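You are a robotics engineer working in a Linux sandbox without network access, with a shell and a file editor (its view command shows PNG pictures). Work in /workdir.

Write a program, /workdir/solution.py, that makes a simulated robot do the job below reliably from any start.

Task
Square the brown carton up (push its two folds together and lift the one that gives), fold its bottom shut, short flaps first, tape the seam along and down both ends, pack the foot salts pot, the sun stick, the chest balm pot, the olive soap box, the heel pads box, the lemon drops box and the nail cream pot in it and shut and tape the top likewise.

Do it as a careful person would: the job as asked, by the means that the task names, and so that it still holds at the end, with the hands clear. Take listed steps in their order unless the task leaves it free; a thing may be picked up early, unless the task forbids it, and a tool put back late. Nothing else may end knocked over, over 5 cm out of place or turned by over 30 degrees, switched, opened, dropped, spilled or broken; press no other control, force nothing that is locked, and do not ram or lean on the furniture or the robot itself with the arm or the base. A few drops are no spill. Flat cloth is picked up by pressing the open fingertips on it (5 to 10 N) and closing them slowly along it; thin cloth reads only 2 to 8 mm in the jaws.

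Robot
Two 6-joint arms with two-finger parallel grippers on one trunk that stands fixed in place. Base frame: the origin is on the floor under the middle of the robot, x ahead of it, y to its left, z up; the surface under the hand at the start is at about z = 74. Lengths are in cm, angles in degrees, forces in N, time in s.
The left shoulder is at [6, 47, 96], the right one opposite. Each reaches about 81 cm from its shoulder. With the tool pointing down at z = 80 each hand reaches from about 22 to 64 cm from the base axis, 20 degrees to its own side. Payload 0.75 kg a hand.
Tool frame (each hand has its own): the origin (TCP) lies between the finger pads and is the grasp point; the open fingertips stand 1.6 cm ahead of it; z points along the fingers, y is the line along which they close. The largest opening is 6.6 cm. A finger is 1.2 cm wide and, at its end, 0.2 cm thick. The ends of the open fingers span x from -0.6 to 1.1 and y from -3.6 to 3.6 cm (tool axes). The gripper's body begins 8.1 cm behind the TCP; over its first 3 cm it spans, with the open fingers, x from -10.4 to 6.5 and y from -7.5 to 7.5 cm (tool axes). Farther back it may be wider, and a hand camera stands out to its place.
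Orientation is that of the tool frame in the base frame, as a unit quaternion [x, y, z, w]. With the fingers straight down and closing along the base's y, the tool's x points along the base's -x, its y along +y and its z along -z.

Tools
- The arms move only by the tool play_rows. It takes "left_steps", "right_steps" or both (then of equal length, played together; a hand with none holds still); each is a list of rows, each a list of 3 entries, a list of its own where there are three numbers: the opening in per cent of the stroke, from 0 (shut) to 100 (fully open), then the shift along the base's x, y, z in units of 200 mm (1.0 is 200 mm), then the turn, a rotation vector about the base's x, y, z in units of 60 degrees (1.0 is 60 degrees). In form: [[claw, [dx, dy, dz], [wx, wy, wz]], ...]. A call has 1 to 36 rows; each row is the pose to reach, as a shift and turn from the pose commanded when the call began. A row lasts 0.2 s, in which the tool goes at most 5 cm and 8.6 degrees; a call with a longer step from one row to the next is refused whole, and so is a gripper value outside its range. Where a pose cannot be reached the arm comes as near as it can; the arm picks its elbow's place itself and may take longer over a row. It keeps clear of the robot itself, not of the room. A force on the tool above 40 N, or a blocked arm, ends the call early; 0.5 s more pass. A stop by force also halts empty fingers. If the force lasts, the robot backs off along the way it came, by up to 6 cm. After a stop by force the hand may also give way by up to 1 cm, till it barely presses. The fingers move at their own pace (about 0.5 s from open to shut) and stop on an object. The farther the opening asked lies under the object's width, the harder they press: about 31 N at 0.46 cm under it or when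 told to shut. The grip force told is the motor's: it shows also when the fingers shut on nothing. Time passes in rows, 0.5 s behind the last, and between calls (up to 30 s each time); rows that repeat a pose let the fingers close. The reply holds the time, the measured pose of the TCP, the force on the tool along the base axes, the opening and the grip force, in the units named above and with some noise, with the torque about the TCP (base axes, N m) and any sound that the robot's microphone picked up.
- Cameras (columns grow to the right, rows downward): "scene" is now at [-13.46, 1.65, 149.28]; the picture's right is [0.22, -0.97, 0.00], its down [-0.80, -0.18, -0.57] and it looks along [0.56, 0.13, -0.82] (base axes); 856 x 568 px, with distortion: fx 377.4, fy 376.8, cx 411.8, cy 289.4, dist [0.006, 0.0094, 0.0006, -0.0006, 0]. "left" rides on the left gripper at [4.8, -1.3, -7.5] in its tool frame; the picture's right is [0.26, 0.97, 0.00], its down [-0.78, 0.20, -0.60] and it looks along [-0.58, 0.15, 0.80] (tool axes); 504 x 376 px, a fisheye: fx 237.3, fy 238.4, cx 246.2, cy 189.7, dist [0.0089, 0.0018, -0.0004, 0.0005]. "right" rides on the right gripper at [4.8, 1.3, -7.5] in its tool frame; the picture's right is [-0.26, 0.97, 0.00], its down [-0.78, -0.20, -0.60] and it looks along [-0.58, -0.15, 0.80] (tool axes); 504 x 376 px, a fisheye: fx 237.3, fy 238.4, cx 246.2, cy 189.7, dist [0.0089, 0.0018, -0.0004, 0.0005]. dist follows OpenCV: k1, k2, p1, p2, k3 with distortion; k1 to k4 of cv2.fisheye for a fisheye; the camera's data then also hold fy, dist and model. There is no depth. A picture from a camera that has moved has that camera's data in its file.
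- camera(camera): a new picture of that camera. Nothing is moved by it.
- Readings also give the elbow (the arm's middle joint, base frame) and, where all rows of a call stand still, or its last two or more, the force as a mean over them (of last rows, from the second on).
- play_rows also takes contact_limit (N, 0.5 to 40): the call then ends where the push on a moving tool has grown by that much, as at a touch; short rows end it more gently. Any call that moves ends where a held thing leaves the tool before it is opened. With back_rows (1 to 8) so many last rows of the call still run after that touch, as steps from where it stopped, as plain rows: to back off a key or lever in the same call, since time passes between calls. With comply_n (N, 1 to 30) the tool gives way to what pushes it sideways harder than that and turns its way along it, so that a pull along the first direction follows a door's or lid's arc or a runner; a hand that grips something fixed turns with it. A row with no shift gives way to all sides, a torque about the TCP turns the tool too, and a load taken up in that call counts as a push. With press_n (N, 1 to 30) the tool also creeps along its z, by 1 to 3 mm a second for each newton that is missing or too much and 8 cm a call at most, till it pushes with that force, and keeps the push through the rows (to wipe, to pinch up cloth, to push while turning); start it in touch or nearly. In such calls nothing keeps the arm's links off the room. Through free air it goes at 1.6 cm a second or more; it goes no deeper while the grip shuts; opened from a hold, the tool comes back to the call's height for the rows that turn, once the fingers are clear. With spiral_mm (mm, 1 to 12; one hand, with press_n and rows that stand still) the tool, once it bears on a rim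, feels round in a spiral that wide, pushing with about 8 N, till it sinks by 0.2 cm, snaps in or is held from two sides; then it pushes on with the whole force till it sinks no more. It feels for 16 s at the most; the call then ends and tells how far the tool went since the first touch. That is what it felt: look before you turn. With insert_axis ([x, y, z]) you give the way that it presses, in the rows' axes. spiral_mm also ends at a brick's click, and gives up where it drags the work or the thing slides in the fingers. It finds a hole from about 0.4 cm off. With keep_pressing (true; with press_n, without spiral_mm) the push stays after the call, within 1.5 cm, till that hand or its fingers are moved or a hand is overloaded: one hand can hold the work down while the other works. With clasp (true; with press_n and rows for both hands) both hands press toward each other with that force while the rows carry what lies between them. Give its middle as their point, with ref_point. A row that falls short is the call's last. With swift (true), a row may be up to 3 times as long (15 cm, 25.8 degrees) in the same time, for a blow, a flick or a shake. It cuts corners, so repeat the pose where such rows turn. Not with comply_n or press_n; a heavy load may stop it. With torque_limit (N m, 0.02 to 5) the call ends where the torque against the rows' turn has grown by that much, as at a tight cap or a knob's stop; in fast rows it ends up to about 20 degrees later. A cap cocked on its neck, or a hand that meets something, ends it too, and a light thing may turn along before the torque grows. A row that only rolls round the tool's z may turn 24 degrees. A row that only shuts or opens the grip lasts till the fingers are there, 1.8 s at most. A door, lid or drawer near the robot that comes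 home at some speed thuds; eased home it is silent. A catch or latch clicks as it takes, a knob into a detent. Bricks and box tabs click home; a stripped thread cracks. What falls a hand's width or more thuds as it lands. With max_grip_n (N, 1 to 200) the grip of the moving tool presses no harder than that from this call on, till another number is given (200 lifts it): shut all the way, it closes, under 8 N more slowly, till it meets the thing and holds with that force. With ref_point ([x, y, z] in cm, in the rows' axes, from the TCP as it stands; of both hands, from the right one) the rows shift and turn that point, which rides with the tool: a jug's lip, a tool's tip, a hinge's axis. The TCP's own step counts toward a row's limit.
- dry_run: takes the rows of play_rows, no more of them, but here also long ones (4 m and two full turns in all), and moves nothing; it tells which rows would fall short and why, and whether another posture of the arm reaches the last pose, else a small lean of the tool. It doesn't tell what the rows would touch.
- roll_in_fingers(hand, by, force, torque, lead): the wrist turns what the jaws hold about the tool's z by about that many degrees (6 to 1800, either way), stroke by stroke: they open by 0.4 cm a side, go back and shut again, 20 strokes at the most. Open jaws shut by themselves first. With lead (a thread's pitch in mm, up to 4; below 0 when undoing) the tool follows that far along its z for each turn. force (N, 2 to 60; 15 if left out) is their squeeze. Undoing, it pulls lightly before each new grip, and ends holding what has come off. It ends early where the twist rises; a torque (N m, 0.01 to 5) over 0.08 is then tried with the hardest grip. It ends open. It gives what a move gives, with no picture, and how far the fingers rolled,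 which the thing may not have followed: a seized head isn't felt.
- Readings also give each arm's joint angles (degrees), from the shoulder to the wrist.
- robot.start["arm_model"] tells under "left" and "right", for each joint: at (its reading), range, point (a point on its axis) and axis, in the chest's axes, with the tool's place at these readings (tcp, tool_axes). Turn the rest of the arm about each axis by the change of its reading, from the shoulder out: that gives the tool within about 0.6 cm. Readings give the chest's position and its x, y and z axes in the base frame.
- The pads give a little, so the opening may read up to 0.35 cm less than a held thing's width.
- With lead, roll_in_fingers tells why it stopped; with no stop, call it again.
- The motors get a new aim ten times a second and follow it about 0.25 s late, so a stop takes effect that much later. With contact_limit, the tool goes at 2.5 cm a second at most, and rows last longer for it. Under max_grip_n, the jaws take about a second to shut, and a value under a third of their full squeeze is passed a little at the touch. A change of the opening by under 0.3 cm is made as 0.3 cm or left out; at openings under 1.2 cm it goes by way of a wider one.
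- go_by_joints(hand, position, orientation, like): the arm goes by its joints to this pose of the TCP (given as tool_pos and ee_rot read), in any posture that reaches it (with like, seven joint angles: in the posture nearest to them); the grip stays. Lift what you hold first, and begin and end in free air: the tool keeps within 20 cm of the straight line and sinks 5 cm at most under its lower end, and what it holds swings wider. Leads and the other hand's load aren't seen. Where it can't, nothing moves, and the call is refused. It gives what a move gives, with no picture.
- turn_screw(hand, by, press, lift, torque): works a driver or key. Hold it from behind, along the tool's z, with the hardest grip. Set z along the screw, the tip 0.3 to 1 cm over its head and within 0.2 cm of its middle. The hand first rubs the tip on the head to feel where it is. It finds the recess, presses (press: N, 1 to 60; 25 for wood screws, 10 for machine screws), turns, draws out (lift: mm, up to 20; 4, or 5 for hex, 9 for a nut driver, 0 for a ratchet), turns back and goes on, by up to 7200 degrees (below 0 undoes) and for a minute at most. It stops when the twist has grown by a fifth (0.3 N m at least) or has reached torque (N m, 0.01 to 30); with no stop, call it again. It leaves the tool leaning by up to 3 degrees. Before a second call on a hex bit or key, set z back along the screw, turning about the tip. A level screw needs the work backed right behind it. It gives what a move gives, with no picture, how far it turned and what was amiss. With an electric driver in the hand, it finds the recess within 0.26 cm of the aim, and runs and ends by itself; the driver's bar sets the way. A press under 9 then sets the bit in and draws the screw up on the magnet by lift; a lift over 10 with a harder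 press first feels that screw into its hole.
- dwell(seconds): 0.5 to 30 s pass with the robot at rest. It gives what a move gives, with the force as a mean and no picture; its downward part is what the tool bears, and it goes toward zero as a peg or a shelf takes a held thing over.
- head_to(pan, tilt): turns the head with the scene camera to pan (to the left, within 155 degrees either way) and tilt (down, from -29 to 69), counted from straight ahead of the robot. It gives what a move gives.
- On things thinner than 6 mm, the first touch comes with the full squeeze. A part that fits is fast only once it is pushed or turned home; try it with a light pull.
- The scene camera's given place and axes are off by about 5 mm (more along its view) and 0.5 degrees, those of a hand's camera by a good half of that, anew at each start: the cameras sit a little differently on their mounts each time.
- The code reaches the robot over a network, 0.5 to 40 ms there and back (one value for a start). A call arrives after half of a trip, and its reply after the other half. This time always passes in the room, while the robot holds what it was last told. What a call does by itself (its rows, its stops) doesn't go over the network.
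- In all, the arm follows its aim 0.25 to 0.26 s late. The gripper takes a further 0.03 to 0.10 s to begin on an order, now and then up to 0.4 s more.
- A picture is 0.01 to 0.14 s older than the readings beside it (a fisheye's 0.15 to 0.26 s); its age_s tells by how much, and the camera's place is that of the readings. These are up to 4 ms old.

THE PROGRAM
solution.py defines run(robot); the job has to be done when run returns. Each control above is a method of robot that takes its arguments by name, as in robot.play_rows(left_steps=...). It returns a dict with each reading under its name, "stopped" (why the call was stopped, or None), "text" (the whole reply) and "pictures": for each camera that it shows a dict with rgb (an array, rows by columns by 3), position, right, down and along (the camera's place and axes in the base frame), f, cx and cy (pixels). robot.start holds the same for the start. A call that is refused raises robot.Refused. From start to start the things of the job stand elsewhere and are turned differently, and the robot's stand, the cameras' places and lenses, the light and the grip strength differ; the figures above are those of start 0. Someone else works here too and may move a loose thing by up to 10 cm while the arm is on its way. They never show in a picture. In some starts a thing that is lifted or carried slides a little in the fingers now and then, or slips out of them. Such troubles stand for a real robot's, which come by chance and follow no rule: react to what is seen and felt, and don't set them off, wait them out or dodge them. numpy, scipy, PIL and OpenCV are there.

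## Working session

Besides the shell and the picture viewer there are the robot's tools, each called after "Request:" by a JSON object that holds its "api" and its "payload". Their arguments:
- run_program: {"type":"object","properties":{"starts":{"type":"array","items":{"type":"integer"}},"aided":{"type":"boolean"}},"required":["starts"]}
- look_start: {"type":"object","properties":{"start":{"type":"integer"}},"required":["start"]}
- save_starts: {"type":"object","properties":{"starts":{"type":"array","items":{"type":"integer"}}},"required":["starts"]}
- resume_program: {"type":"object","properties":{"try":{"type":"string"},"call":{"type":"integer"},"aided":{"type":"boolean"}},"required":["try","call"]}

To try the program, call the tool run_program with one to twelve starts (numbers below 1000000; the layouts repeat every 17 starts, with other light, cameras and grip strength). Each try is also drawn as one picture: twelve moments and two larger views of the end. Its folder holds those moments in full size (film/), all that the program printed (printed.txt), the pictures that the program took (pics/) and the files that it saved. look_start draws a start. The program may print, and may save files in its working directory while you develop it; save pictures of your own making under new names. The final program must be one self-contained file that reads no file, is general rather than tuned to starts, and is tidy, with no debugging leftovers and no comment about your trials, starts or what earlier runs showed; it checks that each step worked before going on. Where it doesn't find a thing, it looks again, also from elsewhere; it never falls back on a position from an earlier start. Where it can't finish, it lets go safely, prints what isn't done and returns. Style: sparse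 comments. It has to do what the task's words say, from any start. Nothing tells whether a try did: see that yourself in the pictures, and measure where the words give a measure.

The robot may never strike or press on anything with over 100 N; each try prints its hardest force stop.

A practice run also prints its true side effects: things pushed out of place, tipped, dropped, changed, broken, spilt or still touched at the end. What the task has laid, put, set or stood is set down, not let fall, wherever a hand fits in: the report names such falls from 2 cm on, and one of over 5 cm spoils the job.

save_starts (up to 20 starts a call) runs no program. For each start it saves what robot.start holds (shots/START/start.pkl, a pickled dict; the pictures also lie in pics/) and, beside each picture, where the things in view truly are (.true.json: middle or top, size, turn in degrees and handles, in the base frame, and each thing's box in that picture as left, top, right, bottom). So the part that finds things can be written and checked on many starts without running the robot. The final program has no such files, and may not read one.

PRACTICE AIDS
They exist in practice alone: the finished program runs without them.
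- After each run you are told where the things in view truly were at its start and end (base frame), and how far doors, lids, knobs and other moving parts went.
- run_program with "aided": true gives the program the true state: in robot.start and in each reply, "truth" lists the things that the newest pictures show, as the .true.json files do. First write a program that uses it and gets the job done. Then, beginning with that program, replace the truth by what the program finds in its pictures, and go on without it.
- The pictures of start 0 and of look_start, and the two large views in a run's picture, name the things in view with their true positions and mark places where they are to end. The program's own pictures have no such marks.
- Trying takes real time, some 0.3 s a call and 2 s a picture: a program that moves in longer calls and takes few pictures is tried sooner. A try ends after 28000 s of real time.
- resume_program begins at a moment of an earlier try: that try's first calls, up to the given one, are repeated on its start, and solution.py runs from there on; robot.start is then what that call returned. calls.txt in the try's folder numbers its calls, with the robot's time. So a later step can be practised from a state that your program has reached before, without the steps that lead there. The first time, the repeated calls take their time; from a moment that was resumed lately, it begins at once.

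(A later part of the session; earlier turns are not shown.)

```bash
cd /workdir && cat src/j_tape.py
```

```text
# ---------------------------------------------------------------- the tape gun

ROLLER, HANDLE, NOSE, BALANCE = vec(13.75, -5, 77.8), vec(-4.3, -1.85, 77.8), vec(15.5, -5, BOARD), vec(3.2, -1, 77.6)
DROOP, GUN_WEIGHT = 40, 4.2
GUN_BALLS = vec(*((3.75 + 3 * cos(a), .95 + 3 * sin(a), 77.8, 2.9) for a in range(0, 360, 45)), (13.75, -5, 77.8, 2.6),
                (11, -1, 77.8, 2.8), *((x, -1.85, 77.8, 2) for x in (-14, -11, -8)))
HANGING_EDGES = joined(
    ring(3.75, .95, 80.2, 5.3, 14, STEP), ring(3.75, .95, 80.2, 3.6, 12, EITHER), ring(14, -5, 80.3, 1.4, 6, STEP),
    edges([((-15, -2.8, 76.4), (-3, -2.8, 76.4), STEP, 6), ((-15, -1, 79.1), (-9, -1, 79.1), STEP, 3),
           ((-15.4, -1, 76.6), (-15.4, -1, 79), STEP, 1)]))

# The roller's place along the seam and its height, the gun's lean, and the push along and down.
# On the left wall, a lean under 45 degrees brings the blade to the tape.
BESIDE = (-18, 1, 8)
TO_THE_WALL = ((-14.5, -4.2, 15), (-12.5, -4.2, 15, 4), (-11.8, -4.2, 15, 9), (-11.8, -3, 15, 9))
UP_THE_WALL = ((-11.8, 0, 15, 9), (-12.5, 1, 15, 3))
ONTO_THE_TOP = ((-12.3, 3, 15), (-9.5, 3.2, 25), (-9.5, 1.8, 30, 0, 8), (-8.5, 1.8, 30, 3, 8), (-3, 1.8, 30, 3, 8))
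ALONG_THE_TOP = ((7, 1.7, 36, 3, 8), (12.6, 1.5, 48, 3, 8))
ROUND_THE_EDGE = ((13.5, 2.6, 54), (15, 1.5, 66), (14.6, -1.6, 68))
DOWN_THE_WALL = ((13.5, -1.1, 68), (12.2, -.9, 68, -9), (12.2, -2.4, 68, -9, 3))
CUT, TAIL = ((12.2, 0, 68, -9), (12.2, 0, 38, -8), (14, 0, 38)), 2.2
AWAY = ((18, -2, 35), (17, 7, 25))

# Steps for over_flaps that make room for the roller.
BESIDE_THE_SEAM = (HOLDING, (-1, 2.5, 2.8), (5.5, 0, 2.8), (5.5, 0, .9), (5.5, 0, .9, 20))


def gun_hold(droop):
    """The tool's pose as seen from the roller, when the gun droops so far in the jaws."""
    return Pose(HANDLE - ROLLER, ry(-droop) @ rz(180) @ DOWN, 0)


def raising_way(gun, roll, aside):
    """Lifts the handle while the nose rests: first the gun swivels in the jaws, then the hand tips along."""
    handle, way = rz(gun[2]) @ HANDLE + (*gun[:2], 0), []
    for t in np.linspace(0, 1, 6):
        G = rz(gun[2] - 25 * t) @ ry(DROOP * t / .6)
        way.append(Pose(vec(*handle[:2] + (0, aside * t), BOARD + G[2] @ (HANDLE - NOSE)),
                        G @ rx(roll * (1 - t)) @ gun_hold(min(DROOP * t / .6, DROOP)).R, 0))
    return way + [shifted(way[-1], vec(0, aside / 3.5, 5))]


def find_hold(view, tool, hold):
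    """How the gun hangs in the jaws, if it is near this hold."""
    def changed(x):
        R = turn((0, x[3], x[4]))
        return hold._replace(p=hold.p - x[:3], R=R @ hold.R)

    def model(x):
        held = changed(x)
        points = (HANGING_EDGES.points - ROLLER - held.p) @ held.R @ tool.R.T + tool.p
        return [sketch(view, HANGING_EDGES._replace(points=points))]

    x, score = best_search(model, [(.8, 0, 0, droop, 0) for droop in (0, -8, 8)], (1, .2, .5, 4, 1.5), 12)
    return changed(x) if score.sum() > 7 else None


class Taper(Folder):
    def rolling(self, y, z, lean, along=0, down=0):
        lean = min(lean, self.steepest)
        G, hold = rx(-lean) @ rz(180) @ ry(90), self.gun_hold
        push = (vec(0, along, -down), -hold.p @ hold.R) if along or down else None
        return self.carton.at(Pose(vec(max(0, lean - 38) / 75, y, z) + G @ hold.p, G @ hold.R, 0, push))

    def roller(self):
        """Where the roller is on the carton."""
        tool, hold = self.right.pose, self.gun_hold
        return (tool.p - tool.R @ hold.R.T @ hold.p - self.carton.top) @ self.carton.R

    def with_gun(self, way, **how):
        """Moves the hand that holds the tape gun. Should that slip out, it looks where it fell."""
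        body, arm = self.body, self.right
        done = body.move(arm, way, **how)
        if not done:
            body.grip(arm, 0)
        if arm.opening < 1.5:
            self.let_go(arm)
            body.travel(arm, WATCH['right'])
            self.note_gun(find_gun([body.look(), body.look(arm)], self.gun, (0, -15, 15, -35, 35)))
            raise Failed('the tape gun slipped')
        if not done:
            raise Failed('the tape gun was stopped')

    def roll(self, steps, speed=.8):
        """Returns the sounds that it made."""
        self.body.sounds = []
        self.with_gun([self.rolling(*step) for step in steps], speed=speed, spin=5, hold=1)
        heard = list(self.body.sounds)  #D gunlog(self, steps[-1])
        return heard

    def seam_in_reach(self):
        """Also settles how far the gun leans at the left wall, where the arm's reach ends."""
        steps = BESIDE, *TO_THE_WALL, *ONTO_THE_TOP, *ALONG_THE_TOP, *ROUND_THE_EDGE, *DOWN_THE_WALL, *AWAY
        blocks = self.body.obstacles('carton', *GUN_PARTS)
        for self.steepest in (68, 64, 60, 56):
            if self.leeway(self.right, [self.rolling(*step) for step in steps], blocks, 0) > 1:
                return True
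        return False

    def gun_way(self):
        hold, blocks = gun_hold(DROOP), self.body.obstacles(*GUN_PARTS)[2:]
        hanging = carried(GUN_BALLS, Pose(-HANDLE @ hold.R, hold.R.T))
        ways = [raising_way(self.gun, -roll, aside) + [self.rolling(*BESIDE)] for aside in (7, 5, 3) for roll in range(11)]
        return self.roomiest(self.right, [pinch_way(way[0], STROKE, 9) + way for way in ways], .8, GUN_PARTS,
                             lambda way: min(gap(carried(hanging, pose), blocks) for pose in filled(way[4:])) - .4)

    def grasp_gun(self):
        body, arm = self.body, self.right
        for _ in range(4):
            self.approach(right=self.gun_way())
            was = self.gun
            self.note_gun(find_gun([body.look(), body.look(arm)], was))  #D print('gun', was, self.gun)
            if self.gun_home is None or math.dist(was[:2], self.gun[:2]) > 3:
                self.gun_home = self.gun
            if math.dist(was[:2], self.gun[:2]) < 1:
                break
        way = self.gun_way()
        if body.move(arm, way[:2], speed=1.2, options=FIRM):
            body.move(arm, way[2])
        if not 1.7 < arm.opening < 2.9:
            body.move(arm, way[1::-1], speed=1.5)
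            raise Failed('the hand missed the tape gun')
        return way

    def take_gun(self):
        arm, self.gun_hold = self.right, gun_hold(DROOP)
        for again in (True, True, False):
            try:
                way = self.grasp_gun()
                arm.load = GUN_WEIGHT / 2, np.zeros(3)
                self.with_gun(way[3:6], speed=1.2, options={'max_grip_n': 10}, hold=1)
                self.with_gun(way[5], options=FIRM, hold=2)
                self.with_gun(way[6:8], speed=1.2, spin=5)
                arm.load = GUN_WEIGHT, (BALANCE - HANDLE) @ self.gun_hold.R
                self.with_gun(way[8:], speed=2, spin=6)
                return
            except Failed as trouble:
                if arm.load or not again:
                    raise
                print(f'Once more: {trouble}.')

    def put_gun_back(self):
        body, arm = self.body, self.right
        roller = self.roller()
        if abs(roller[0]) < 6 and roller[1] > -17:
            side = np.sign(roller[1]) * 2.5 * (roller[2] < 1)
            self.roll([(roller[1] + side, roller[2] + .5, 25), (roller[1] + side, 7, 25), (-18, 7, 10), BESIDE], 2.5)
        self.gun = self.gun_home + ((self.gun_hold.p - gun_hold(DROOP).p)[0], 0, 0)
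        self.gun_hold = gun_hold(DROOP)
        way = self.gun_way()
        self.with_gun(way[:7:-1], speed=2.5, spin=6)
        body.settle(arm)
        arm.load = GUN_WEIGHT / 2, np.zeros(3)
        body.move(arm, way[7:1:-1], speed=1.2, spin=5)
        arm.empty()
        body.move(arm, way[1])
        body.move(arm, way[0], speed=2)
        self.note_gun(self.gun_home)

    def lay_strip(self):
        """One strip up the right wall, along the seam and down the left wall; says whether it ran unbroken."""
        body, arm = self.body, self.right
        if not (pushing(self.left.aim) or self.press_shut()):
            raise Failed('the flaps are not held down')
        body.settle(arm)
        hold = find_hold(body.look(), arm.pose, self.gun_hold)
        if hold is None:
            raise Failed('the tape gun is not to be seen in the hand')
        self.gun_hold = hold  #D print('hold', hold.p - gun_hold(DROOP).p, turn_of(hold.R @ gun_hold(DROOP).R.T))
        if not self.seam_in_reach():
            raise Failed('the seam is out of reach')
        #D print('steepest', self.steepest)
        self.roll(TO_THE_WALL[:1], 2)
        body.settle(arm)
        self.roll(TO_THE_WALL[1:])
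        heard = [self.roll(UP_THE_WALL), self.roll(ONTO_THE_TOP)]
        if 'rip' not in heard[1] or not self.hold_down(*BESIDE_THE_SEAM):
            return False
        heard.append(self.roll(ALONG_THE_TOP))
        self.roll(ROUND_THE_EDGE)
        trailing = np.clip(self.roller()[2] - ROUND_THE_EDGE[-1][1], -1, 1.5)
        heard.append(self.roll([(y, z - trailing, *rest) for y, z, *rest in DOWN_THE_WALL])[:1])
        for down in (5, 7):
            if self.roller()[2] > -TAIL:
                self.roll([(12.2, -2.6 - trailing, 68, -9, down)])
        depth = min(self.roller()[2], -TAIL)
        for more in (0, 8):
            if 'snap' in self.roll([(y, depth, lean - more * (lean < 45), *push) for y, _, lean, *push in CUT]):
                break
        self.roll(AWAY, 2)
        return all('rip' in sounds and 'snap' not in sounds for sounds in heard)

    def tape_seen(self):
        """At which places of the strip there is tape to be seen."""
        views, carton = [self.look()], self.carton
        for arm in (self.left, self.right):
            outward = arm.sign * carton.R[:, 1]
            views.append(self.peek(arm, carton.top + LONG * outward, distance=12, side=unit(outward + Z)))
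        return np.any([carton.taped(view) for view in views], 0)

    def seal(self):
        """Folds the upper end shut and tapes it."""
        for tries_left in range(5, -1, -1):
            if self.carton.shut:
                taped = self.tape_seen()  #D print(self.strips, taped * 1)
                if taped.all() and (any(self.strips) or len(self.strips) > 1):
                    break
                if not taped[2:-2].any():
                    self.reopened()
            if not tries_left:
                raise Failed('the seam does not get taped')
            if self.carton.shut:
                self.put_in_place()
                self.approach(left=[self.carton.at(over_flaps(*step)) for step in ((0, 3, 8), HOLDING)])
                self.press_shut()
            else:
                self.make_ready_to_fold()
                if not self.fold_flaps():
                    self.reopened()
                    continue
            views = self.see_carton(self.right)
            if self.carton.gapes(views) or not self.seam_in_reach():
                self.reopened()
                continue
            self.take_gun()  #D gunlog(self, 'ready')
            self.strips.append(self.lay_strip())
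            self.put_gun_back()
            self.lift_off()
            self.see_carton()
        if math.dist(self.gun[:2], self.gun_home[:2]) > 3 or abs(self.gun[2] - self.gun_home[2]) > 15:
            self.take_gun()
            self.put_gun_back()
```

```bash
cd /workdir && cat src/e_calib.py && cat src/d_fit.py && cat src/m_job.py
```

```text
# ---------------------------------------------------------------- finding the bench, and the arms' own errors

SURVEY = [(15, 22, 93, 60, 78, 4), (13, 28, 89, 57, 81, 86), (40, -13, 150, 125, 25, 55), (71, 40, 54, -17, 92, 57),
          (80, 20, 88, -37, 78, 14), (80, 38, 63, -50, 88, -130), (28, 21, 82, 20, 79, -100)]
ARM_ERRORS = vec(1, 1, 1, 2, 2, 6, .3, .3, .3, .3, .3, .3)
HEAD_ERRORS = np.full(6, .6)


def placed(pieces, x, y, yaw, z=0):
    return pieces._replace(points=pieces.points @ rz(yaw).T + (x, y, z))


def joined(*parts):
    return Edges(*map(np.concatenate, zip(*parts)))


BOARD_EDGES = edges([line for s in (1, -1) for line in (((17 * s, -47, BOARD), (17 * s, 47, BOARD), STEP, 30),
                                                        ((-17, 47 * s, BOARD), (17, 47 * s, BOARD), STEP, 11))])
FLAT_EDGES = edges([line for s in (1, -1) for line in (
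    ((5.8 * s, 3.58, 76.05), (12.3 * s, 3.58, 76.05), LINE, 2),
    ((4.68 * s, 4, 76.25), (4.68 * s, 18, 75.6), LINE, 4),
    ((5.09 * s, 3, 76.25), (5.09 * s, -18, 76.07), LINE, 6),
    ((12.4 * s, 4, 76.25), (12.4 * s, 18, 75.6), EITHER, 4),
    ((12.75 * s, 3, 76.25), (12.75 * s, -18, 76.07), EITHER, 6))] + [
    ((-12.4, 18.52, 75.6), (12.4, 18.52, 75.6), EITHER, 8), ((-12.7, -18.4, 76.07), (12.7, -18.4, 76.07), EITHER, 8)])


def best_search(model, guesses, spread, reach=24):
    return max((search(model, guess, spread, reach) for guess in guesses), key=lambda found: found[1].sum())


def from_head(view, pieces, eye=None):
    """Sketches the pieces that the robot's own platform leaves in the head's sight."""
    return [sketch(view, pieces, pieces.points[:, 1, 0] > 23, eye)]


def find_bench(view):
    """The places (x, y, yaw) of the board and of the flat carton on it."""
    both = joined(BOARD_EDGES, FLAT_EDGES)
    guesses = [(x, y, 0) for x in (35, 39, 43) for y in (-7, -2, 3)]
    near = best_search(lambda x: from_head(view, placed(both, *x)), guesses, (3, 3, 3))[0]
    board, score = search(lambda x: from_head(view, placed(BOARD_EDGES, *x)), near, (1, 1, 1), 10)
    if score.mean() < .2:
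        raise Failed('the packing board is not to be seen')
    return board, find_flat(view, board, .2)


def find_booth(view):
    """The y of the middle between the booth's walls, which look warmer than the table at their feet."""
    middles, steps = np.arange(-15, 15, .25), 0
    for k in SIDE.values():
        ys = middles + k * (BOOTH + vec(-.7, .7)[:, None])
        pixels = view.project(np.stack(np.broadcast_arrays(np.arange(30, 88)[:, None, None], ys, TABLE), -1))
        warmth = sample(view.tone, pixels)[..., 1:].sum(3)
        steps += ((warmth[:, 1] - warmth[:, 0]) * sample(view.clear, pixels).min(1)).mean(0)
    if steps.max() < .15:
        raise Failed('the walls of the booth are not to be seen')
    return middles[steps.argmax()]


def find_flat(view, near, least=.39):
    guesses = [near + (x, y, 0) for x in (0, -6, 6) for y in (0, -6, 6)]
    flat, score = best_search(lambda x: [sketch(view, placed(FLAT_EDGES, *x))], guesses, (3, 3, 4))
    if score.mean() < least:
        raise Failed('the flat carton is not to be seen')
    return flat


def find_sheet(view):
    """The instruction sheet, which leans back behind the board."""
    axes, half = ry(29.4), vec(.2, 21, 15)
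    middle = 15 * axes[:, 2] + 74.3 * Z
    a, b, c, d = (middle + axes @ (half * (0, i, k)) for i, k in ((-1, -1), (1, -1), (1, 1), (-1, 1)))
    outline = edges([(a, b, STEP, 12), (b, c, STEP, 9), (c, d, STEP, 12), (d, a, STEP, 9)])
    guesses = [(x, y, 0) for x in (60, 66, 72) for y in range(-20, 21, 8)]
    (x, y, yaw), score = best_search(lambda x: [sketch(view, placed(outline, *x))], guesses, (4, 4, 8), 30)
    if score.mean() < .2:
        raise Failed('the instruction sheet is not to be seen')
    return Block(rz(yaw) @ middle + (x, y, 0), rz(yaw) @ axes, half)


def ring(x, y, z, radius, count, kind):
    a = (np.arange(count)[:, None] + (0, .5, 1)) * 360 / count
    return Edges(np.stack([x + radius * cos(a), y + radius * sin(a), z + 0 * a], -1), np.full(count, kind))


GUN_EDGES = joined(ring(3.75, .95, 80.3, 5.4, 14, STEP), ring(3.75, .95, 80.3, 3.67, 12, EITHER), edges([
    ((-15.3, -3, 79.3), (-2.7, -3, 79.3), STEP, 6), ((-15.3, -.7, 79.3), (-2.7, -.7, 79.3), STEP, 6),
    ((-15.3, -3, 79.3), (-15.3, -.7, 79.3), STEP, 1), ((-2.7, -3, 79.3), (-2.7, -.7, 79.3), STEP, 1)]))
GUN_PARTS = {'gun handle': ((-15.6, -3.5, 75.5), (-2, -.3, 79.6)), 'gun roll': ((-1.8, -4.6, 75), (9.3, 6.5, 80.5)),
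             'gun head': ((8, -6.6, 75), (15.8, 2, 80.6))}


def find_gun(views, near, turns=(0,)):
    guesses = [near + guess for guess in itertools.product((0, -6, 6), (0, -6, 6), turns)]
    gun, score = best_search(lambda x: [sketch(view, placed(GUN_EDGES, *x)) for view in views], guesses, (3, 3, 5))
    return gun if score.mean() > .2 else None


def gun_blocks(gun):
    blocks = {name: between_corners(*corners) for name, corners in GUN_PARTS.items()}
    return {name: Block(rz(gun[2]) @ b.centre + (*gun[:2], 0), rz(gun[2]), b.half) for name, b in blocks.items()}


def seen_from(arm, view, joints, errors, bench):
    """Where a hand's view was truly taken, going by the bench in it; None if that doesn't show well."""
    eyes = [arm.eye(view, joints, errors + by * np.eye(12)[joint]) for joint, by in ((0, 0), (3, -8), (3, 8), (5, -8), (5, 8))]
    guesses = [np.r_[p - view.p, turn_of(R @ view.R.T)] for p, R in eyes]
    error, score = best_search(lambda x: [sketch(view, bench, eye=view.nudged(x))], guesses, (1, 1, 1, 3, 3, 3), 30)
    return view.nudged(error) if score.sum() > 22 else None


def errors_of(arm, x):
    return x[12:24] if arm.sign > 0 else x[24:]


def agreed(x, sightings):
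    """Moves the bench and sets the arms' errors so that the hands' cameras come to where they were seen to be."""
    def changed(by):
        G = rz(by[2])[:2, :2]
        return np.r_[x[:3] + by[:3], x[:2] + by[:2] + G @ (x[3:5] - x[:2]), x[5] + by[2], x[6:12], by[3:]]

    def misfit(by):
        now, misses = changed(by), [by / np.r_[2, 2, 2, ARM_ERRORS, ARM_ERRORS]]
        for arm, view, joints, seen in sightings:
            p, R = arm.eye(view, joints, errors_of(arm, now))
            misses += [(p - (*now[:2], 0) - rz(by[2]) @ (seen[0] - (*x[:2], 0))) / .2, turn_of(R @ seen[1].T @ rz(-by[2])) / .4]
        return np.concatenate(misses)

    return changed(least_squares(misfit, np.r_[0, 0, 0, x[12:]], loss='soft_l1', ftol=1e-3).x)


def fit_errors(body, scene, shots, board, flat):
    """Sets the errors of the arms and the head so that all views agree; returns the places of board and carton."""
    def bench(x):
        return joined(placed(BOARD_EDGES, *x[:3]), placed(FLAT_EDGES, *x[3:6]))

    def by_head(x):
        return from_head(scene, bench(x), scene.nudged(x[6:12]))

    def by_all(x):
        pieces = bench(x)
        return by_head(x) + [sketch(view, pieces, eye=arm.eye(view, joints, errors_of(arm, x))) for arm, view, joints in shots]

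    guess = np.r_[board, flat, np.zeros(30)]
    spread = np.r_[np.full(6, 2), HEAD_ERRORS, ARM_ERRORS, ARM_ERRORS]
    heights = [guess[:12] + up * np.eye(12)[8] for up in (0, -1.2, 1.2)]
    x = np.r_[best_search(by_head, heights, spread[:12].clip(0, .8), 12)[0], guess[12:]]
    for _ in range(2):
        sightings = [(*shot, seen_from(*shot, errors_of(shot[0], x), bench(x))) for shot in shots]
        sightings = [sighting for sighting in sightings if sighting[3]]
        x = agreed(x, sightings)
        heads = [np.zeros(6), x[6:12]]
        x[6:12] = best_search(lambda head: by_head(np.r_[x[:6], head]), heads, 1.3 * HEAD_ERRORS, 16)[0]
        x = refine(by_all, x, guess, spread, 4)[0]
    body.head = x[6:12]
    for arm in body.arms.values():
        if sum(sighting[0] is arm for sighting in sightings) < 4:
            raise Failed(f'the {arm.side} camera does not make out the bench')
        arm.offset, arm.mount = np.split(errors_of(arm, x), 2)
        arm.aim = arm.pose_at(arm.q)
    return x[:3], x[3:6]


# ---------------------------------------------------------------- fitting edges to pictures

STEP, LINE, EITHER = 0, 1, 2
Edges = namedtuple('Edges', 'points kind')
Sketch = namedtuple('Sketch', 'view pixels kind shown')


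def edges(lines):
    """Cuts lines (start, end, kind, number of pieces) into pieces, each with its start, middle and end."""
    points = [np.add(a, np.subtract(b, a) * ((np.arange(n)[:, None] + (0, .5, 1)) / n)[..., None]) for a, b, _, n in lines]
    return Edges(np.concatenate(points), np.repeat([line[2] for line in lines], [line[3] for line in lines]))


def sketch(view, pieces, shown=1, eye=None):
    p, R = eye or (view.p, view.R)
    return Sketch(view, view.project(pieces.points, eye), pieces.kind, shown * ((pieces.points[:, 1] - p) @ R[:, 2] > 3))


def responses(drawn, reach):
    """For each piece, its normal, and how much the picture looks like its edge at each half pixel's offset."""
    a, middle, b = np.moveaxis(drawn.pixels, 1, 0)
    length = np.linalg.norm(b - a, axis=1)
    normal = (b - a)[:, ::-1] * (1, -1) / (length[:, None] + 1e-6)
    t = np.linspace(-.85, .85, 8)[:, None]
    along = middle[:, None] + (b - a)[:, None] * t / 2 + ((a + b) / 2 - middle)[:, None] * t ** 2
    offsets = np.arange(-reach - 3, reach + 3.1, .5)
    grid = along[:, :, None] + normal[:, None, None] * offsets[:, None]
    grid = grid.astype(np.float32).reshape(-1, len(offsets), 2)
    seen = cv2.remap(drawn.view.clear, grid, None, cv2.INTER_NEAREST).reshape(len(a), 8, -1)
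    tone = cv2.remap(drawn.view.tone, grid, None, cv2.INTER_LINEAR).reshape(len(a), 8, -1, 3)
    seen = seen[:, :, :-12] * seen[:, :, 12:]
    step = np.linalg.norm(((tone[:, :, 8:-4] - tone[:, :, 4:-8]) * seen[..., None]).mean(1), axis=2) * 1.3
    light = tone[..., 0]
    line = ((np.minimum(light[:, :, :-12], light[:, :, 12:]) - light[:, :, 6:-6]) * seen).mean(1).clip(0) * 2
    strength = np.choose(drawn.kind[:, None], [step, line, np.maximum(step, 1.5 * line)])
    near = cv2.dilate(strength, np.ones((1, 11), np.uint8)) + 1e-4
    weight = drawn.shown * np.clip(length / 8, 0, 1)
    return normal, (strength / near) ** 3 * near / (near + .08) * weight[:, None]


def linearised(model, x, spread, reach):
    drawn = model(x)
    normal, table = map(np.vstack, zip(*(responses(d, reach) for d in drawn)))
    middles = [np.vstack([d.pixels[:, 1] for d in sketches])
               for sketches in [drawn] + [model(x + .05 * step) for step in np.diag(spread)]]
    return ((np.array(middles[1:]) - middles[0]) * normal).sum(2).T / .05, table.astype(np.float32)


def search(model, guess, spread, reach=24):
    """The numbers, near a guess, with which the model's edges lie best on the pictures, and each piece's score."""
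    rng = np.random.default_rng(0)
    guess, spread = np.asarray(guess, float), np.asarray(spread, float)
    x, one = guess, np.eye(len(guess))
    for limit, size in ((reach, 3000), (7, 400)):
        J, table = linearised(model, x, spread, limit)
        used = table.max(1) > 0
        if not used.any():
            break
        J, table = J[used], np.pad(table[used], ((0, 0), (1, 1)))
        stiffness = J.T @ J / len(J)
        crowd = rng.multivariate_normal(0 * x, np.linalg.inv(one + stiffness / (limit / 2.5) ** 2), size)
        for blur in np.repeat(np.geomspace(limit / 6, .6, 5), 2):
            soft = cv2.GaussianBlur(table, (0, 1), 2 * blur) * (1 + blur) ** .5
            at = np.clip(np.rint(2 * (crowd @ J.T + limit) + 1), 0, table.shape[1] - 1).astype(int)
            score = soft[np.arange(len(J)), at].sum(1) - .5 * ((crowd + (x - guess) / spread) ** 2).sum(1)
            best = crowd[np.argsort(-score)[:40]]
            jitter = rng.multivariate_normal(0 * x, np.linalg.inv(4 * one + stiffness / blur ** 2 * len(x)), 400)
            crowd = np.vstack([best, best[(40 * rng.random(400) ** 2).astype(int)] + jitter])
        x = x + best[:5].mean(0) * spread
    return refine(model, x, guess, spread)


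def refine(model, x, guess, spread, rounds=3):
    offsets = np.arange(-4, 4.1, .5)
    for _ in range(rounds):
        J, table = linearised(model, x, spread, 4)
        near = table * np.exp(-offsets ** 2 / 18)
        peak = near.argmax(1)
        around = table ** 2 * (np.abs(offsets - offsets[peak, None]) < 1.1)
        off = around @ offsets / (around.sum(1) + 1e-9)
        step = np.zeros(len(x))
        for _ in range(4):
            score = table[np.arange(len(table)), peak] / (1 + (off - J @ step) ** 2 / 2)
            step = np.linalg.solve(J.T * score @ J + np.eye(len(x)), J.T * score @ off - (x - guess) / spread)
        x = x + step * spread
    return x, score


# ---------------------------------------------------------------- the job

class Job(Packer):
    def stages(self):
        return [('finding the bench', self.get_ready), ('clearing the goods out of the way', self.clear_bench),
                ('squaring the carton up', self.square_up), ('standing it up', self.stand_up),
                ('folding and taping its bottom', self.seal), ('turning it over', self.turn_over),
                ('packing the goods', self.pack_all), ('folding and taping its top', self.seal),
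                ('drawing the hands back', lambda: self.park(self.left, self.right))]

    def withdraw(self):
        """After a mishap the hands let go and draw back."""
        if self.right.load:
            self.put_gun_back()
        for arm in (self.left, self.right):
            with contextlib.suppress(Failed):
                self.let_go(arm)
                self.park(arm)

    def do(self, stage):
        """Does a stage, and after a mishap goes on with it from what is then seen. Returns the trouble that is left."""
        for tries_left in (3, 2, 1, 0):
            try:
                stage()
                return None
            except Failed as trouble:
                with contextlib.suppress(Failed):
                    self.withdraw()
                    if self.carton and tries_left:
                        self.see_carton()
                if not tries_left or self.right.load:
                    return trouble
                print(f'Once more: {trouble}.')


def run(robot):
    job = Job(robot)
    stages = job.stages()
    for i, (_, stage) in enumerate(stages):
        trouble = job.do(stage)
        if trouble:
            print(f'Stopped, because {trouble}. Not done: {"; ".join(name for name, _ in stages[i:])}.')
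            return
    print('The carton is packed, shut and taped.')
```

```bash
cd /workdir && cat src/g_bench.py && cat src/c_arm.py
```

```text
# ---------------------------------------------------------------- the bench and what stands on it

class Bench:
    """Knows where things are, and looks for them."""

    def __init__(self, robot):
        self.body = Body(robot)
        self.left, self.right = self.body.left, self.body.right
        self.items = goods()
        self.board = self.flat = self.gun = self.gun_home = self.carton = None
        self.gun_hold, self.steepest, self.strips = gun_hold(DROOP), 68, []

    def park(self, *arms):
        def to_its_side(arm):
            self.body.travel(arm, Pose(vec(31, 41 * arm.sign, 108), DOWN, STROKE))

        for arm in arms:
            try:
                to_its_side(arm)
            except Failed:
                to_its_side(self.body.other(arm))
                to_its_side(arm)

    def get_ready(self):
        body = self.body
        body.things = {'bench': between_corners((0, -70, 0), (110, 70, 86)), 'sheet': between_corners((64, -70, 0), (110, 70, 104))}
        body.take(body.robot.head_to(pan=0, tilt=50))
        self.park(self.left, self.right)
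        scene = body.look()
        board, flat = find_bench(scene)
        body.furniture = furniture(find_booth(scene))
        shots = []
        for arm in (self.left, self.right):
            for q in SURVEY:
                body.travel(arm, arm.pose_at(vec(*q)))
                shots.append((arm, body.look(arm), arm.joints))
            self.park(arm)
        self.board, self.flat = fit_errors(body, scene, shots, board, flat)
        for arm, view, joints in shots:
            view.p, view.R = arm.eye(view, joints)
        for side in SIDE:
            body.wood[side] = wood_tone([view for arm, view, _ in shots if arm.side == side], self.board)
        scene.p, scene.R = scene.nudged(body.head)
        body.wood['scene'] = wood_tone([scene], self.board)
        board = Block(vec(*self.board[:2], TABLE), rz(self.board[2]), vec(17, 47, BOARD - TABLE))
        body.furniture = [board, *furniture(find_booth(scene))]
        body.things = {'sheet': find_sheet(scene)}
        self.note_flat(self.flat)
        self.note_gun(find_gun([scene], self.board + (2, -39, 0)))

    def note_flat(self, flat):
        self.flat = flat
        self.body.things['carton'] = Block(vec(*flat[:2], BOARD), rz(flat[2]), vec(12.8, 18.6, 1.4))

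    def note_gun(self, gun):
        if gun is None:
            raise Failed('the tape gun is not to be seen')
        self.gun = gun
        self.body.things.update(gun_blocks(gun))

    def floor(self, points):
        """The height of what bears a thing under each point."""
        sheet = self.body.things['sheet']
        on_board = (np.abs((points[..., :2] - self.board[:2]) @ rz(self.board[2])[:2, :2]) < (17, 47)).all(-1)
        depth, across, _ = np.moveaxis((points - sheet.centre) @ sheet.axes, -1, 0)
        slope = np.where(np.abs(across) < sheet.half[1], points[..., 2] - (depth + sheet.half[0]) / sheet.axes[2, 0], 0)
        inside = self.carton.encloses(points) if self.carton else False
        return np.maximum(np.where(inside, CARTON_FLOOR, np.where(on_board, BOARD, TABLE)), slope)

    def look(self, arm=None):
        view = self.body.look(arm)
        view.hide(*(block for name, block in self.body.things.items() if name in GUN_PARTS))
        return view

    def peek(self, arm, point, views=(), distance=15, side=(0, 0, 0)):
        """A hand's view of a point, from that side, or from another than these views."""
        blocks, options = self.body.obstacles(), []
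        for heading, tilt, far in itertools.product(range(-150, 151, 30), (10, 30, 50, 70), (0, 8)):
            R = rz(heading) @ ry(-tilt) @ DOWN
            pose = Pose(point - (distance + far) * R[:, 2], R, STROKE)
            sight = unit(point - pose.p - R @ (4.8, 0, -7.5))
            alike = sum(max(0, unit(point - view.p) @ sight - .6) for view in views) + sight @ side
            options += [(400 * alike + 5 * far + tilt / 3 + np.abs(q - arm.q).max() / 3, q) for q in arm.postures(pose, 8)]
        for _, q in sorted(options, key=lambda option: option[0]):
            if gap(arm.balls(q), blocks) > 3:
                self.body.travel(arm, arm.pose_at(q)._replace(grip=STROKE))
                return self.look(arm)
        raise Failed(f'the {arm.side} hand gets no view of {point.round()}')

    def arm_for(self, point):
        return self.left if point[1] > 0 else self.right

    def note(self, item):
        self.body.things[item.name] = item.block()

    def places_of(self, item, view):
        """Where a view may show an item, the likeliest first."""
        found = [(item.fit([view], self.floor, place), item.centre, item.axes) for place in item.likely_places(view, self.floor)]
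        taken, places = [other.centre for other in self.items if other.known and other is not item], []
        for score, centre, axes in sorted(found, key=lambda entry: -entry[0]):
            if score > .5 and centre[2] < 88 and all(math.dist(centre, place) > 3 for place in taken):
                taken.append(centre)
                places.append((centre, axes))
        return places

    def take_stock(self):
        """Notes where the head's camera shows the goods that are not yet known, or no longer where they were."""
        self.park(self.left, self.right)
        scene = self.look()
        for item in self.items:
            if item.known and not (self.carton and self.carton.encloses(item.centre)) and not item.shows_in(scene):
                item.lose(item.centre)
        for item in sorted(self.items, key=lambda item: item.mark not in GAUDY):
            for item.centre, item.axes in () if item.known else self.places_of(item, scene)[:1]:
                item.views = [scene]
                self.note(item)

    def outlooks(self, lost_at):
        """Views of where a thing was lost, then of the whole bench: the head's, then the hands'."""
        if lost_at is not None:
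            self.park(self.body.other(self.arm_for(lost_at)))
            with contextlib.suppress(Failed):
                yield self.peek(self.arm_for(lost_at), lost_at, distance=20)
        self.park(self.left, self.right)
        yield self.look()
        for arm in (self.left, self.right):
            for x, y in ((58, 14), (55, 34), (36, 36), (30, 10)):
                with contextlib.suppress(Failed):
                    yield self.peek(arm, vec(x, self.board[1] + y * arm.sign, 77), distance=22)
            self.park(arm)

    def inspect(self, item, view):
        """Takes a close look where a view has shown an item; says whether it is there."""
        place, views = item.centre, [view]
        arm = self.arm_for(place)
        self.note(item)
        self.park(self.body.other(arm))
        for _ in range(2):
            views.append(self.peek(arm, place, views))
            score = item.fit(views, self.floor, place)
            if item.tilt < 1 and score > 1:
                break
        self.note(item)
        item.known = score > .7 and any(item.shows_in(view) for view in views[1:])
        item.views = views if item.known else []
        return item.known

    def find(self, item):
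        likeliest = self.body.things.get(item.name)
        if item.views and self.inspect(item, item.views[0]):
            return
        for view in self.outlooks(item.lost_at):
            for item.centre, item.axes in self.places_of(item, view):
                if self.inspect(item, view):
                    return
        self.body.things.pop(item.name, None)
        if likeliest:
            self.body.things[item.name] = likeliest
        raise Failed(f'the {item.name} is not to be found')


# ---------------------------------------------------------------- arms

LOW = vec(-175, -104, 14, -175, -105, -175)
HIGH = vec(175, 70, 178, 175, 126, 175)
FRICTION = vec(.13, .66, .38, .15, .18, .2)
STIFFNESS = np.radians(vec(80, 220, 220, 55, 125, 9))
STROKE = 6.59
SPEED, SPIN = 3.5, 7.5
STRAIGHT_WRIST = 9
PICTURE_AGE = .3


def forward(side, q):
    """Tool position, tool axes and the six joints' axes and places."""
    k = -SIDE[side]
    R0 = rz(k * q[0])
    R1 = R0 @ ry(q[1])
    R2 = R1 @ ry(q[2])
    R3 = R2 @ rz(k * q[3])
    R5 = R3 @ ry(q[4]) @ rz(k * q[5])
    shoulder = vec(6, -47 * k, 96)
    elbow = shoulder + R1 @ (5.955, 0, 30)
    wrist = elbow + 30 * R2[:, 2]
    axes = np.array([k * Z, R0[:, 1], R0[:, 1], k * R2[:, 2], R3[:, 1], k * R5[:, 2]])
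    return wrist + 20 * R5[:, 2], R5, axes, np.array([shoulder, shoulder, elbow, wrist, wrist, wrist])


def inverse(side, p, R):
    """The joint angles that reach a pose, with the wrist bent either way."""
    w = p - 20 * R[:, 2] - vec(6, 47 * SIDE[side], 96)
    upper, fore = 30.585, 30.0
    c = (w @ w - upper ** 2 - fore ** 2) / (2 * upper * fore)
    if c > 1:
        return []
    bend = math.degrees(math.acos(max(-1, c)))
    q0 = atan(w[1], w[0])
    q1 = atan(math.hypot(w[0], w[1]), w[2]) - atan(fore * sin(bend), upper + fore * cos(bend)) - 11.22
    q2 = bend + 11.22
    M = (rz(q0) @ ry(q1 + q2)).T @ R
    q3, q4, q5 = atan(M[1, 2], M[0, 2]), atan(math.hypot(M[0, 2], M[1, 2]), M[2, 2]), atan(M[2, 1], -M[2, 0])
    k = -SIDE[side]
    return [vec(k * q0, q1, q2, k * q3 + flip, sign * q4, k * q5 + flip) for sign, flip in ((1, 0), (-1, 180))]


def room(q):
    return min((q - LOW).min(), (HIGH - q).min())


def between(a, b, t):
    push = None
    if a.push is not None or b.push is not None:
        f0, f1 = (np.zeros(3) if e.push is None else e.push[0] for e in (a, b))
        push = f0 + (f1 - f0) * t, (b.push or a.push)[1]
    return Pose(a.p + (b.p - a.p) * t, turn(turn_of(b.R @ a.R.T) * t) @ a.R, b.grip, push)


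def pushing(pose):
    return 0 if pose.push is None else np.linalg.norm(pose.push[0])


def steps_between(a, b, speed=SPEED, spin=SPIN):
    return max(1, math.ceil(max(np.linalg.norm(b.p - a.p) / speed, np.linalg.norm(turn_of(b.R @ a.R.T)) / spin) - 1e-6))


def filled(way):
    return [between(a, b, t) for a, b in zip(way, way[1:]) for t in np.linspace(0, 1, steps_between(a, b) + 1)[1:]]


class Arm:
    """One arm. Poses are true ones; commands lead them by the sag, friction and push that the soft joints need."""

    def __init__(self, side, reading):
        self.side, self.sign = side, SIDE[side]
        self.offset, self.mount, self.bias = np.zeros((3, 6))
        self.empty()
        self.read(reading)
        self.grip = self.opening
        self.restart()

    def empty(self):
        self.load, self.span, self.holds = None, 0, np.zeros((0, 4))

    def read(self, reading):
        self.joints = np.delete(vec(*reading[self.side + '_joint angles']), 2)
        self.opening = reading[self.side + '_opening']

    def restart(self):
        self.sent = Pose(*forward(self.side, self.joints - self.sag(self.joints))[:2])
        self.q, self.aim, self.slip, self.adrift = self.joints, self.pose, np.zeros(6), True

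    def pose_at(self, q):
        return Pose(*forward(self.side, q + self.offset)[:2])

    @property
    def pose(self):
        return self.pose_at(self.joints)

    @property
    def tip(self):
        return self.pose.p + TIP * self.pose.R[:, 2]

    def postures(self, pose, least=0):
        return [q for q in (wrap(q - self.offset) for q in inverse(self.side, pose.p, pose.R)) if room(q) > least]

    def posture(self, pose, near, least=0):
        return min(self.postures(pose, least), key=lambda q: np.abs(q - near).max(), default=None)

    def follow(self, q, way):
        """The postures along poses that come after q, and how far they stay from the joints' ends and from a flip."""
        postures, least = [q], room(q)
        for pose in filled([self.pose_at(q), *way]):
            following = self.posture(pose, q, -180)
            if following is None or following[4] * q[4] < 0:
                return postures, -99
            least, q = min(least, room(following), 45 - np.abs(following - q).max()), following
            postures.append(q)
        return postures, least

    def balls(self, q, grip=None):
        p, R, _, places = forward(self.side, q + self.offset)
        forearm = np.column_stack([places[2] + np.outer(np.arange(7) / 7, places[3] - places[2]), [5.3] + [3.8] * 6])
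        pose = Pose(p, R)
        return np.vstack([hand_balls(pose, max(self.span, self.grip if grip is None else grip)), forearm, carried(self.holds, pose)])

    def eye(self, view, joints, errors=None):
        """Where the hand's camera truly was for a view."""
        offset, mount = (self.offset, self.mount) if errors is None else (errors[:6], errors[6:])
        (p0, R0), (p, R) = forward(self.side, joints)[:2], forward(self.side, joints + offset)[:2]
        return p + R @ (R0.T @ (view.p - p0) + mount[:3]), R @ turn(mount[3:]) @ R0.T @ view.R

    def give(self, q, force, point):
        """How far the joints yield to a force on a point of the tool."""
        p, R, axes, places = forward(self.side, q + self.offset)
        return np.cross(axes, p + R @ point - places) @ force / 100 / STIFFNESS

    def sag(self, q):
        sag = self.bias + vec(0, .026 * (q[1] - 8), .25, 0, 0, 0)
        return sag if self.load is None else sag + self.give(q, -self.load[0] * Z, self.load[1])

    def command(self, pose):
        q = self.posture(pose, self.q, -3)
        self.slip = np.clip(self.slip + (q - self.q) / .25, -1, 1)
        self.q, self.aim = q, pose
        if pose.grip is not None:
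            self.grip = pose.grip
        lead = FRICTION * self.slip - self.sag(q)
        if pose.push is not None:
            lead += self.give(q, *pose.push)
        return Pose(*forward(self.side, q + lead)[:2], self.grip)

    def learn(self):
        """In free air: takes the error that is left into the bias, and returns it in cm."""
        error = self.joints - self.q
        if np.abs(error).max() < 6:
            self.bias = self.bias + error
            self.slip = np.where(np.abs(error) > .15, -np.sign(error), self.slip)
        return np.linalg.norm(self.pose.p - self.aim.p)


class Body:
    def __init__(self, robot):
        self.robot = robot
        self.arms = {side: Arm(side, robot.start) for side in SIDE}
        self.left, self.right = self.arms['left'], self.arms['right']
        self.head = np.zeros(6)
        self.furniture = furniture(0)
        self.things, self.wood = {}, {}
        self.sounds = []

    def other(self, arm):
        return self.right if arm is self.left else self.left

    def obstacles(self, *but):
        return self.furniture + [block for name, block in self.things.items() if name not in but]

    def take(self, reply):
        for arm in self.arms.values():
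            arm.read(reply)
            if reply['stopped']:
                arm.restart()
        self.sounds += str(reply.get('heard') or '').replace(',', ' ').split()
        return not reply['stopped']

    def go(self, speed=SPEED, spin=SPIN, hold=0, options=None, **ways):
        """Moves straight through poses, given for left, right or both. Ways of equal length keep step."""
        ways = {s: [self.arms[s].aim] + ([w] if isinstance(w, Pose) else list(w)) for s, w in ways.items()}
        counts = {s: [max(steps_between(a, b, speed, spin), math.ceil((pushing(b) - pushing(a)) / 3))
                      for a, b in zip(w, w[1:])] for s, w in ways.items()}
        if len({len(w) for w in ways.values()}) == 1:
            counts = dict.fromkeys(ways, np.max(list(counts.values()), 0))
        poses = {s: [between(a, b, (i + 1) / n) if i + 1 < n else b for a, b, n in zip(w, w[1:], counts[s]) for i in range(n)]
                 for s, w in ways.items()}
        for s, way in poses.items():
            for pose in way:
                if not self.arms[s].postures(pose, -3):
                    raise Failed(f'the {s} arm does not reach {pose.p.round()}')
        last = {s: self.arms[s].sent for s in ways}
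        rows = []
        for i in range(max(map(len, poses.values())) + hold):
            now = {s: self.arms[s].command(w[min(i, len(w) - 1)]) for s, w in poses.items()}
            n = max(steps_between(last[s], now[s], 4.9, 8.4) for s in now)
            rows += [{s: between(last[s], now[s], (j + 1) / n) for s in now} for j in range(n)]
            last = now
        return all(self.play(rows[i:i + 36], options or {}) for i in range(0, len(rows), 36))

    def move(self, arm, way, **how):
        return self.go(**{arm.side: way}, **how)

    def grip(self, arm, opening, options=None):
        """Moves the fingers only, and waits till they are there."""
        arm.grip, arm.aim = opening, arm.aim._replace(grip=opening)
        self.play([{arm.side: arm.sent._replace(grip=opening)}] * 2, options or {})

    def play(self, rows, options):
        steps = {}
        for side in rows[0]:
            sent = self.arms[side].sent
            steps[side + '_steps'] = [[float(np.clip(100 * r[side].grip / STROKE, 0, 100)),
                                       ((r[side].p - sent.p) / 20).tolist(),
                                       (turn_of(r[side].R @ sent.R.T) / 60).tolist()] for r in rows]
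        try:
            reply = self.robot.play_rows(**steps, **options)
        except self.robot.Refused as refusal:
            for side in rows[0]:
                self.arms[side].restart()
            raise Failed(f'a move was refused ({refusal})') from refusal
        if not self.take(reply):
            return False
        short = [int(row) for key in reply if 'out of reach' in key for row in re.findall(r'\d+', str(reply[key]))[:1]]
        for side, row in rows[min(short, default=len(rows)) - 1].items():
            if short:
                self.arms[side].restart()
            self.arms[side].sent = row
        return not short

    def settle(self, *arms, within=.2):
        for _ in range(2):
            off = [arm for arm in arms if arm.learn() > within]
            if not off:
                break
            self.go(**{arm.side: arm.aim for arm in off})

    def hop(self, arm, q):
        """A short move by the joints: it crosses the straight wrist, and makes the commanded pose known again."""
        p, R = forward(arm.side, q)[:2]
        try:
            done = self.take(self.robot.go_by_joints(hand=arm.side, position=p.tolist(), like=np.insert(q, 2, 0).tolist(),
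                                                     orientation=Rotation.from_matrix(R).as_quat().tolist()))
        except self.robot.Refused:
            return False
        if done:
            arm.sent, arm.q, arm.aim, arm.bias, arm.adrift = Pose(p, R), q, arm.pose_at(q), np.zeros(6), False
        return done

    def fit_postures(self, arm, pose, ahead):
        """The postures at a pose that suit the poses ahead, the best first."""
        walls, options = self.furniture[-4:], []
        for q in arm.postures(pose):
            postures, least = arm.follow(q, ahead)
            if least > 0 and min(gap(arm.balls(posture), walls) for posture in postures[::2]) > .5:
                options.append((np.abs(q - arm.q).max() / 40 + 2 * (q[4] * arm.q[4] < 0) - min(least, 15), q))
        return [q for _, q in sorted(options, key=lambda option: option[0])]

    def stops_to(self, arm, goal, grip, wary):
        blocks, other = self.obstacles(), self.other(arm).balls(self.other(arm).q)

        def clearance(q):
            balls = arm.balls(q, grip)
            return min(gap(balls, blocks), gap_between(balls, other) - 1)

        ends = [(q, clearance(q) - .3) for q in (arm.q, goal)]

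        def free(q):
            most, pace = (10, 3) if wary and abs(q[4]) < STRAIGHT_WRIST else (3, 15 if wary else 40)
            need = min(most, *(least + np.abs(q - end).max() / pace for end, least in ends))
            return room(q) > min(2, room(arm.q), room(goal)) - .1 and clearance(q) > need

        def rising(q):
            raised = [arm.posture(shifted(arm.pose_at(q), up * Z), q) for up in (8, 16)]
            return [via for via in raised if via is not None] + [vec(q0, -20, 80, *q[3:]) for q0 in (q[0], 15)]

        return route(free, arm.q, goal, rising(arm.q) + rising(goal)[::-1])

    def travel(self, arm, pose, ahead=()):
        """Goes to a pose round everything that is known."""
        grip = arm.grip if pose.grip is None else pose.grip
        for wary, goal in itertools.product((True, False), self.fit_postures(arm, pose, ahead)):
            if np.abs(goal - arm.q).max() < .5 and grip == arm.grip:
                return
            stops = self.stops_to(arm, goal, grip, wary)
            if stops:
                break
        else:
            raise Failed(f'the {arm.side} arm finds no way to {pose.p.round()}')
        way = [a + (b - a) * t for a, b in zip([arm.q] + stops, stops)
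               for t in np.linspace(0, 1, math.ceil(np.abs(b - a).max() / 1.5) + 1)[1:]] or [goal]
        if np.abs(goal - arm.q).max() > 30:
            arm.bias = np.zeros(6)
        if not self.along(arm, way, grip):
            raise Failed(f'the {arm.side} arm was stopped on its way')
        if arm.adrift:
            self.hop(arm, goal)
        self.move(arm, pose)

    def along(self, arm, way, grip):
        poses, last = [], arm.q
        for q, following in zip(way, way[1:] + [None]):
            if following is not None and abs(q[4]) < STRAIGHT_WRIST:
                continue
            pose = arm.pose_at(q)._replace(grip=grip)
            if q[4] * last[4] < 0 or np.abs(q - last).max() > 14:
                if (poses and not self.move(arm, poses)) or not self.hop(arm, q):
                    return False
                poses, last = [], q
            elif following is None or abs(following[4]) < STRAIGHT_WRIST or np.abs(following - last).max() > 12 or \
                    steps_between(arm.pose_at(last), arm.pose_at(following), 4.4, 8) > 1:
                poses, last = poses + [pose], q
        return not poses or self.move(arm, poses, speed=4.5, spin=8.1)

    def look(self, arm=None):
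        camera = arm.side if arm else 'scene'
        time.sleep(PICTURE_AGE)
        view = View(self.robot.camera(camera=camera)['pictures'][camera], self.wood.get(camera))
        view.p, view.R = arm.eye(view, arm.joints) if arm else view.nudged(self.head)
        return view
```

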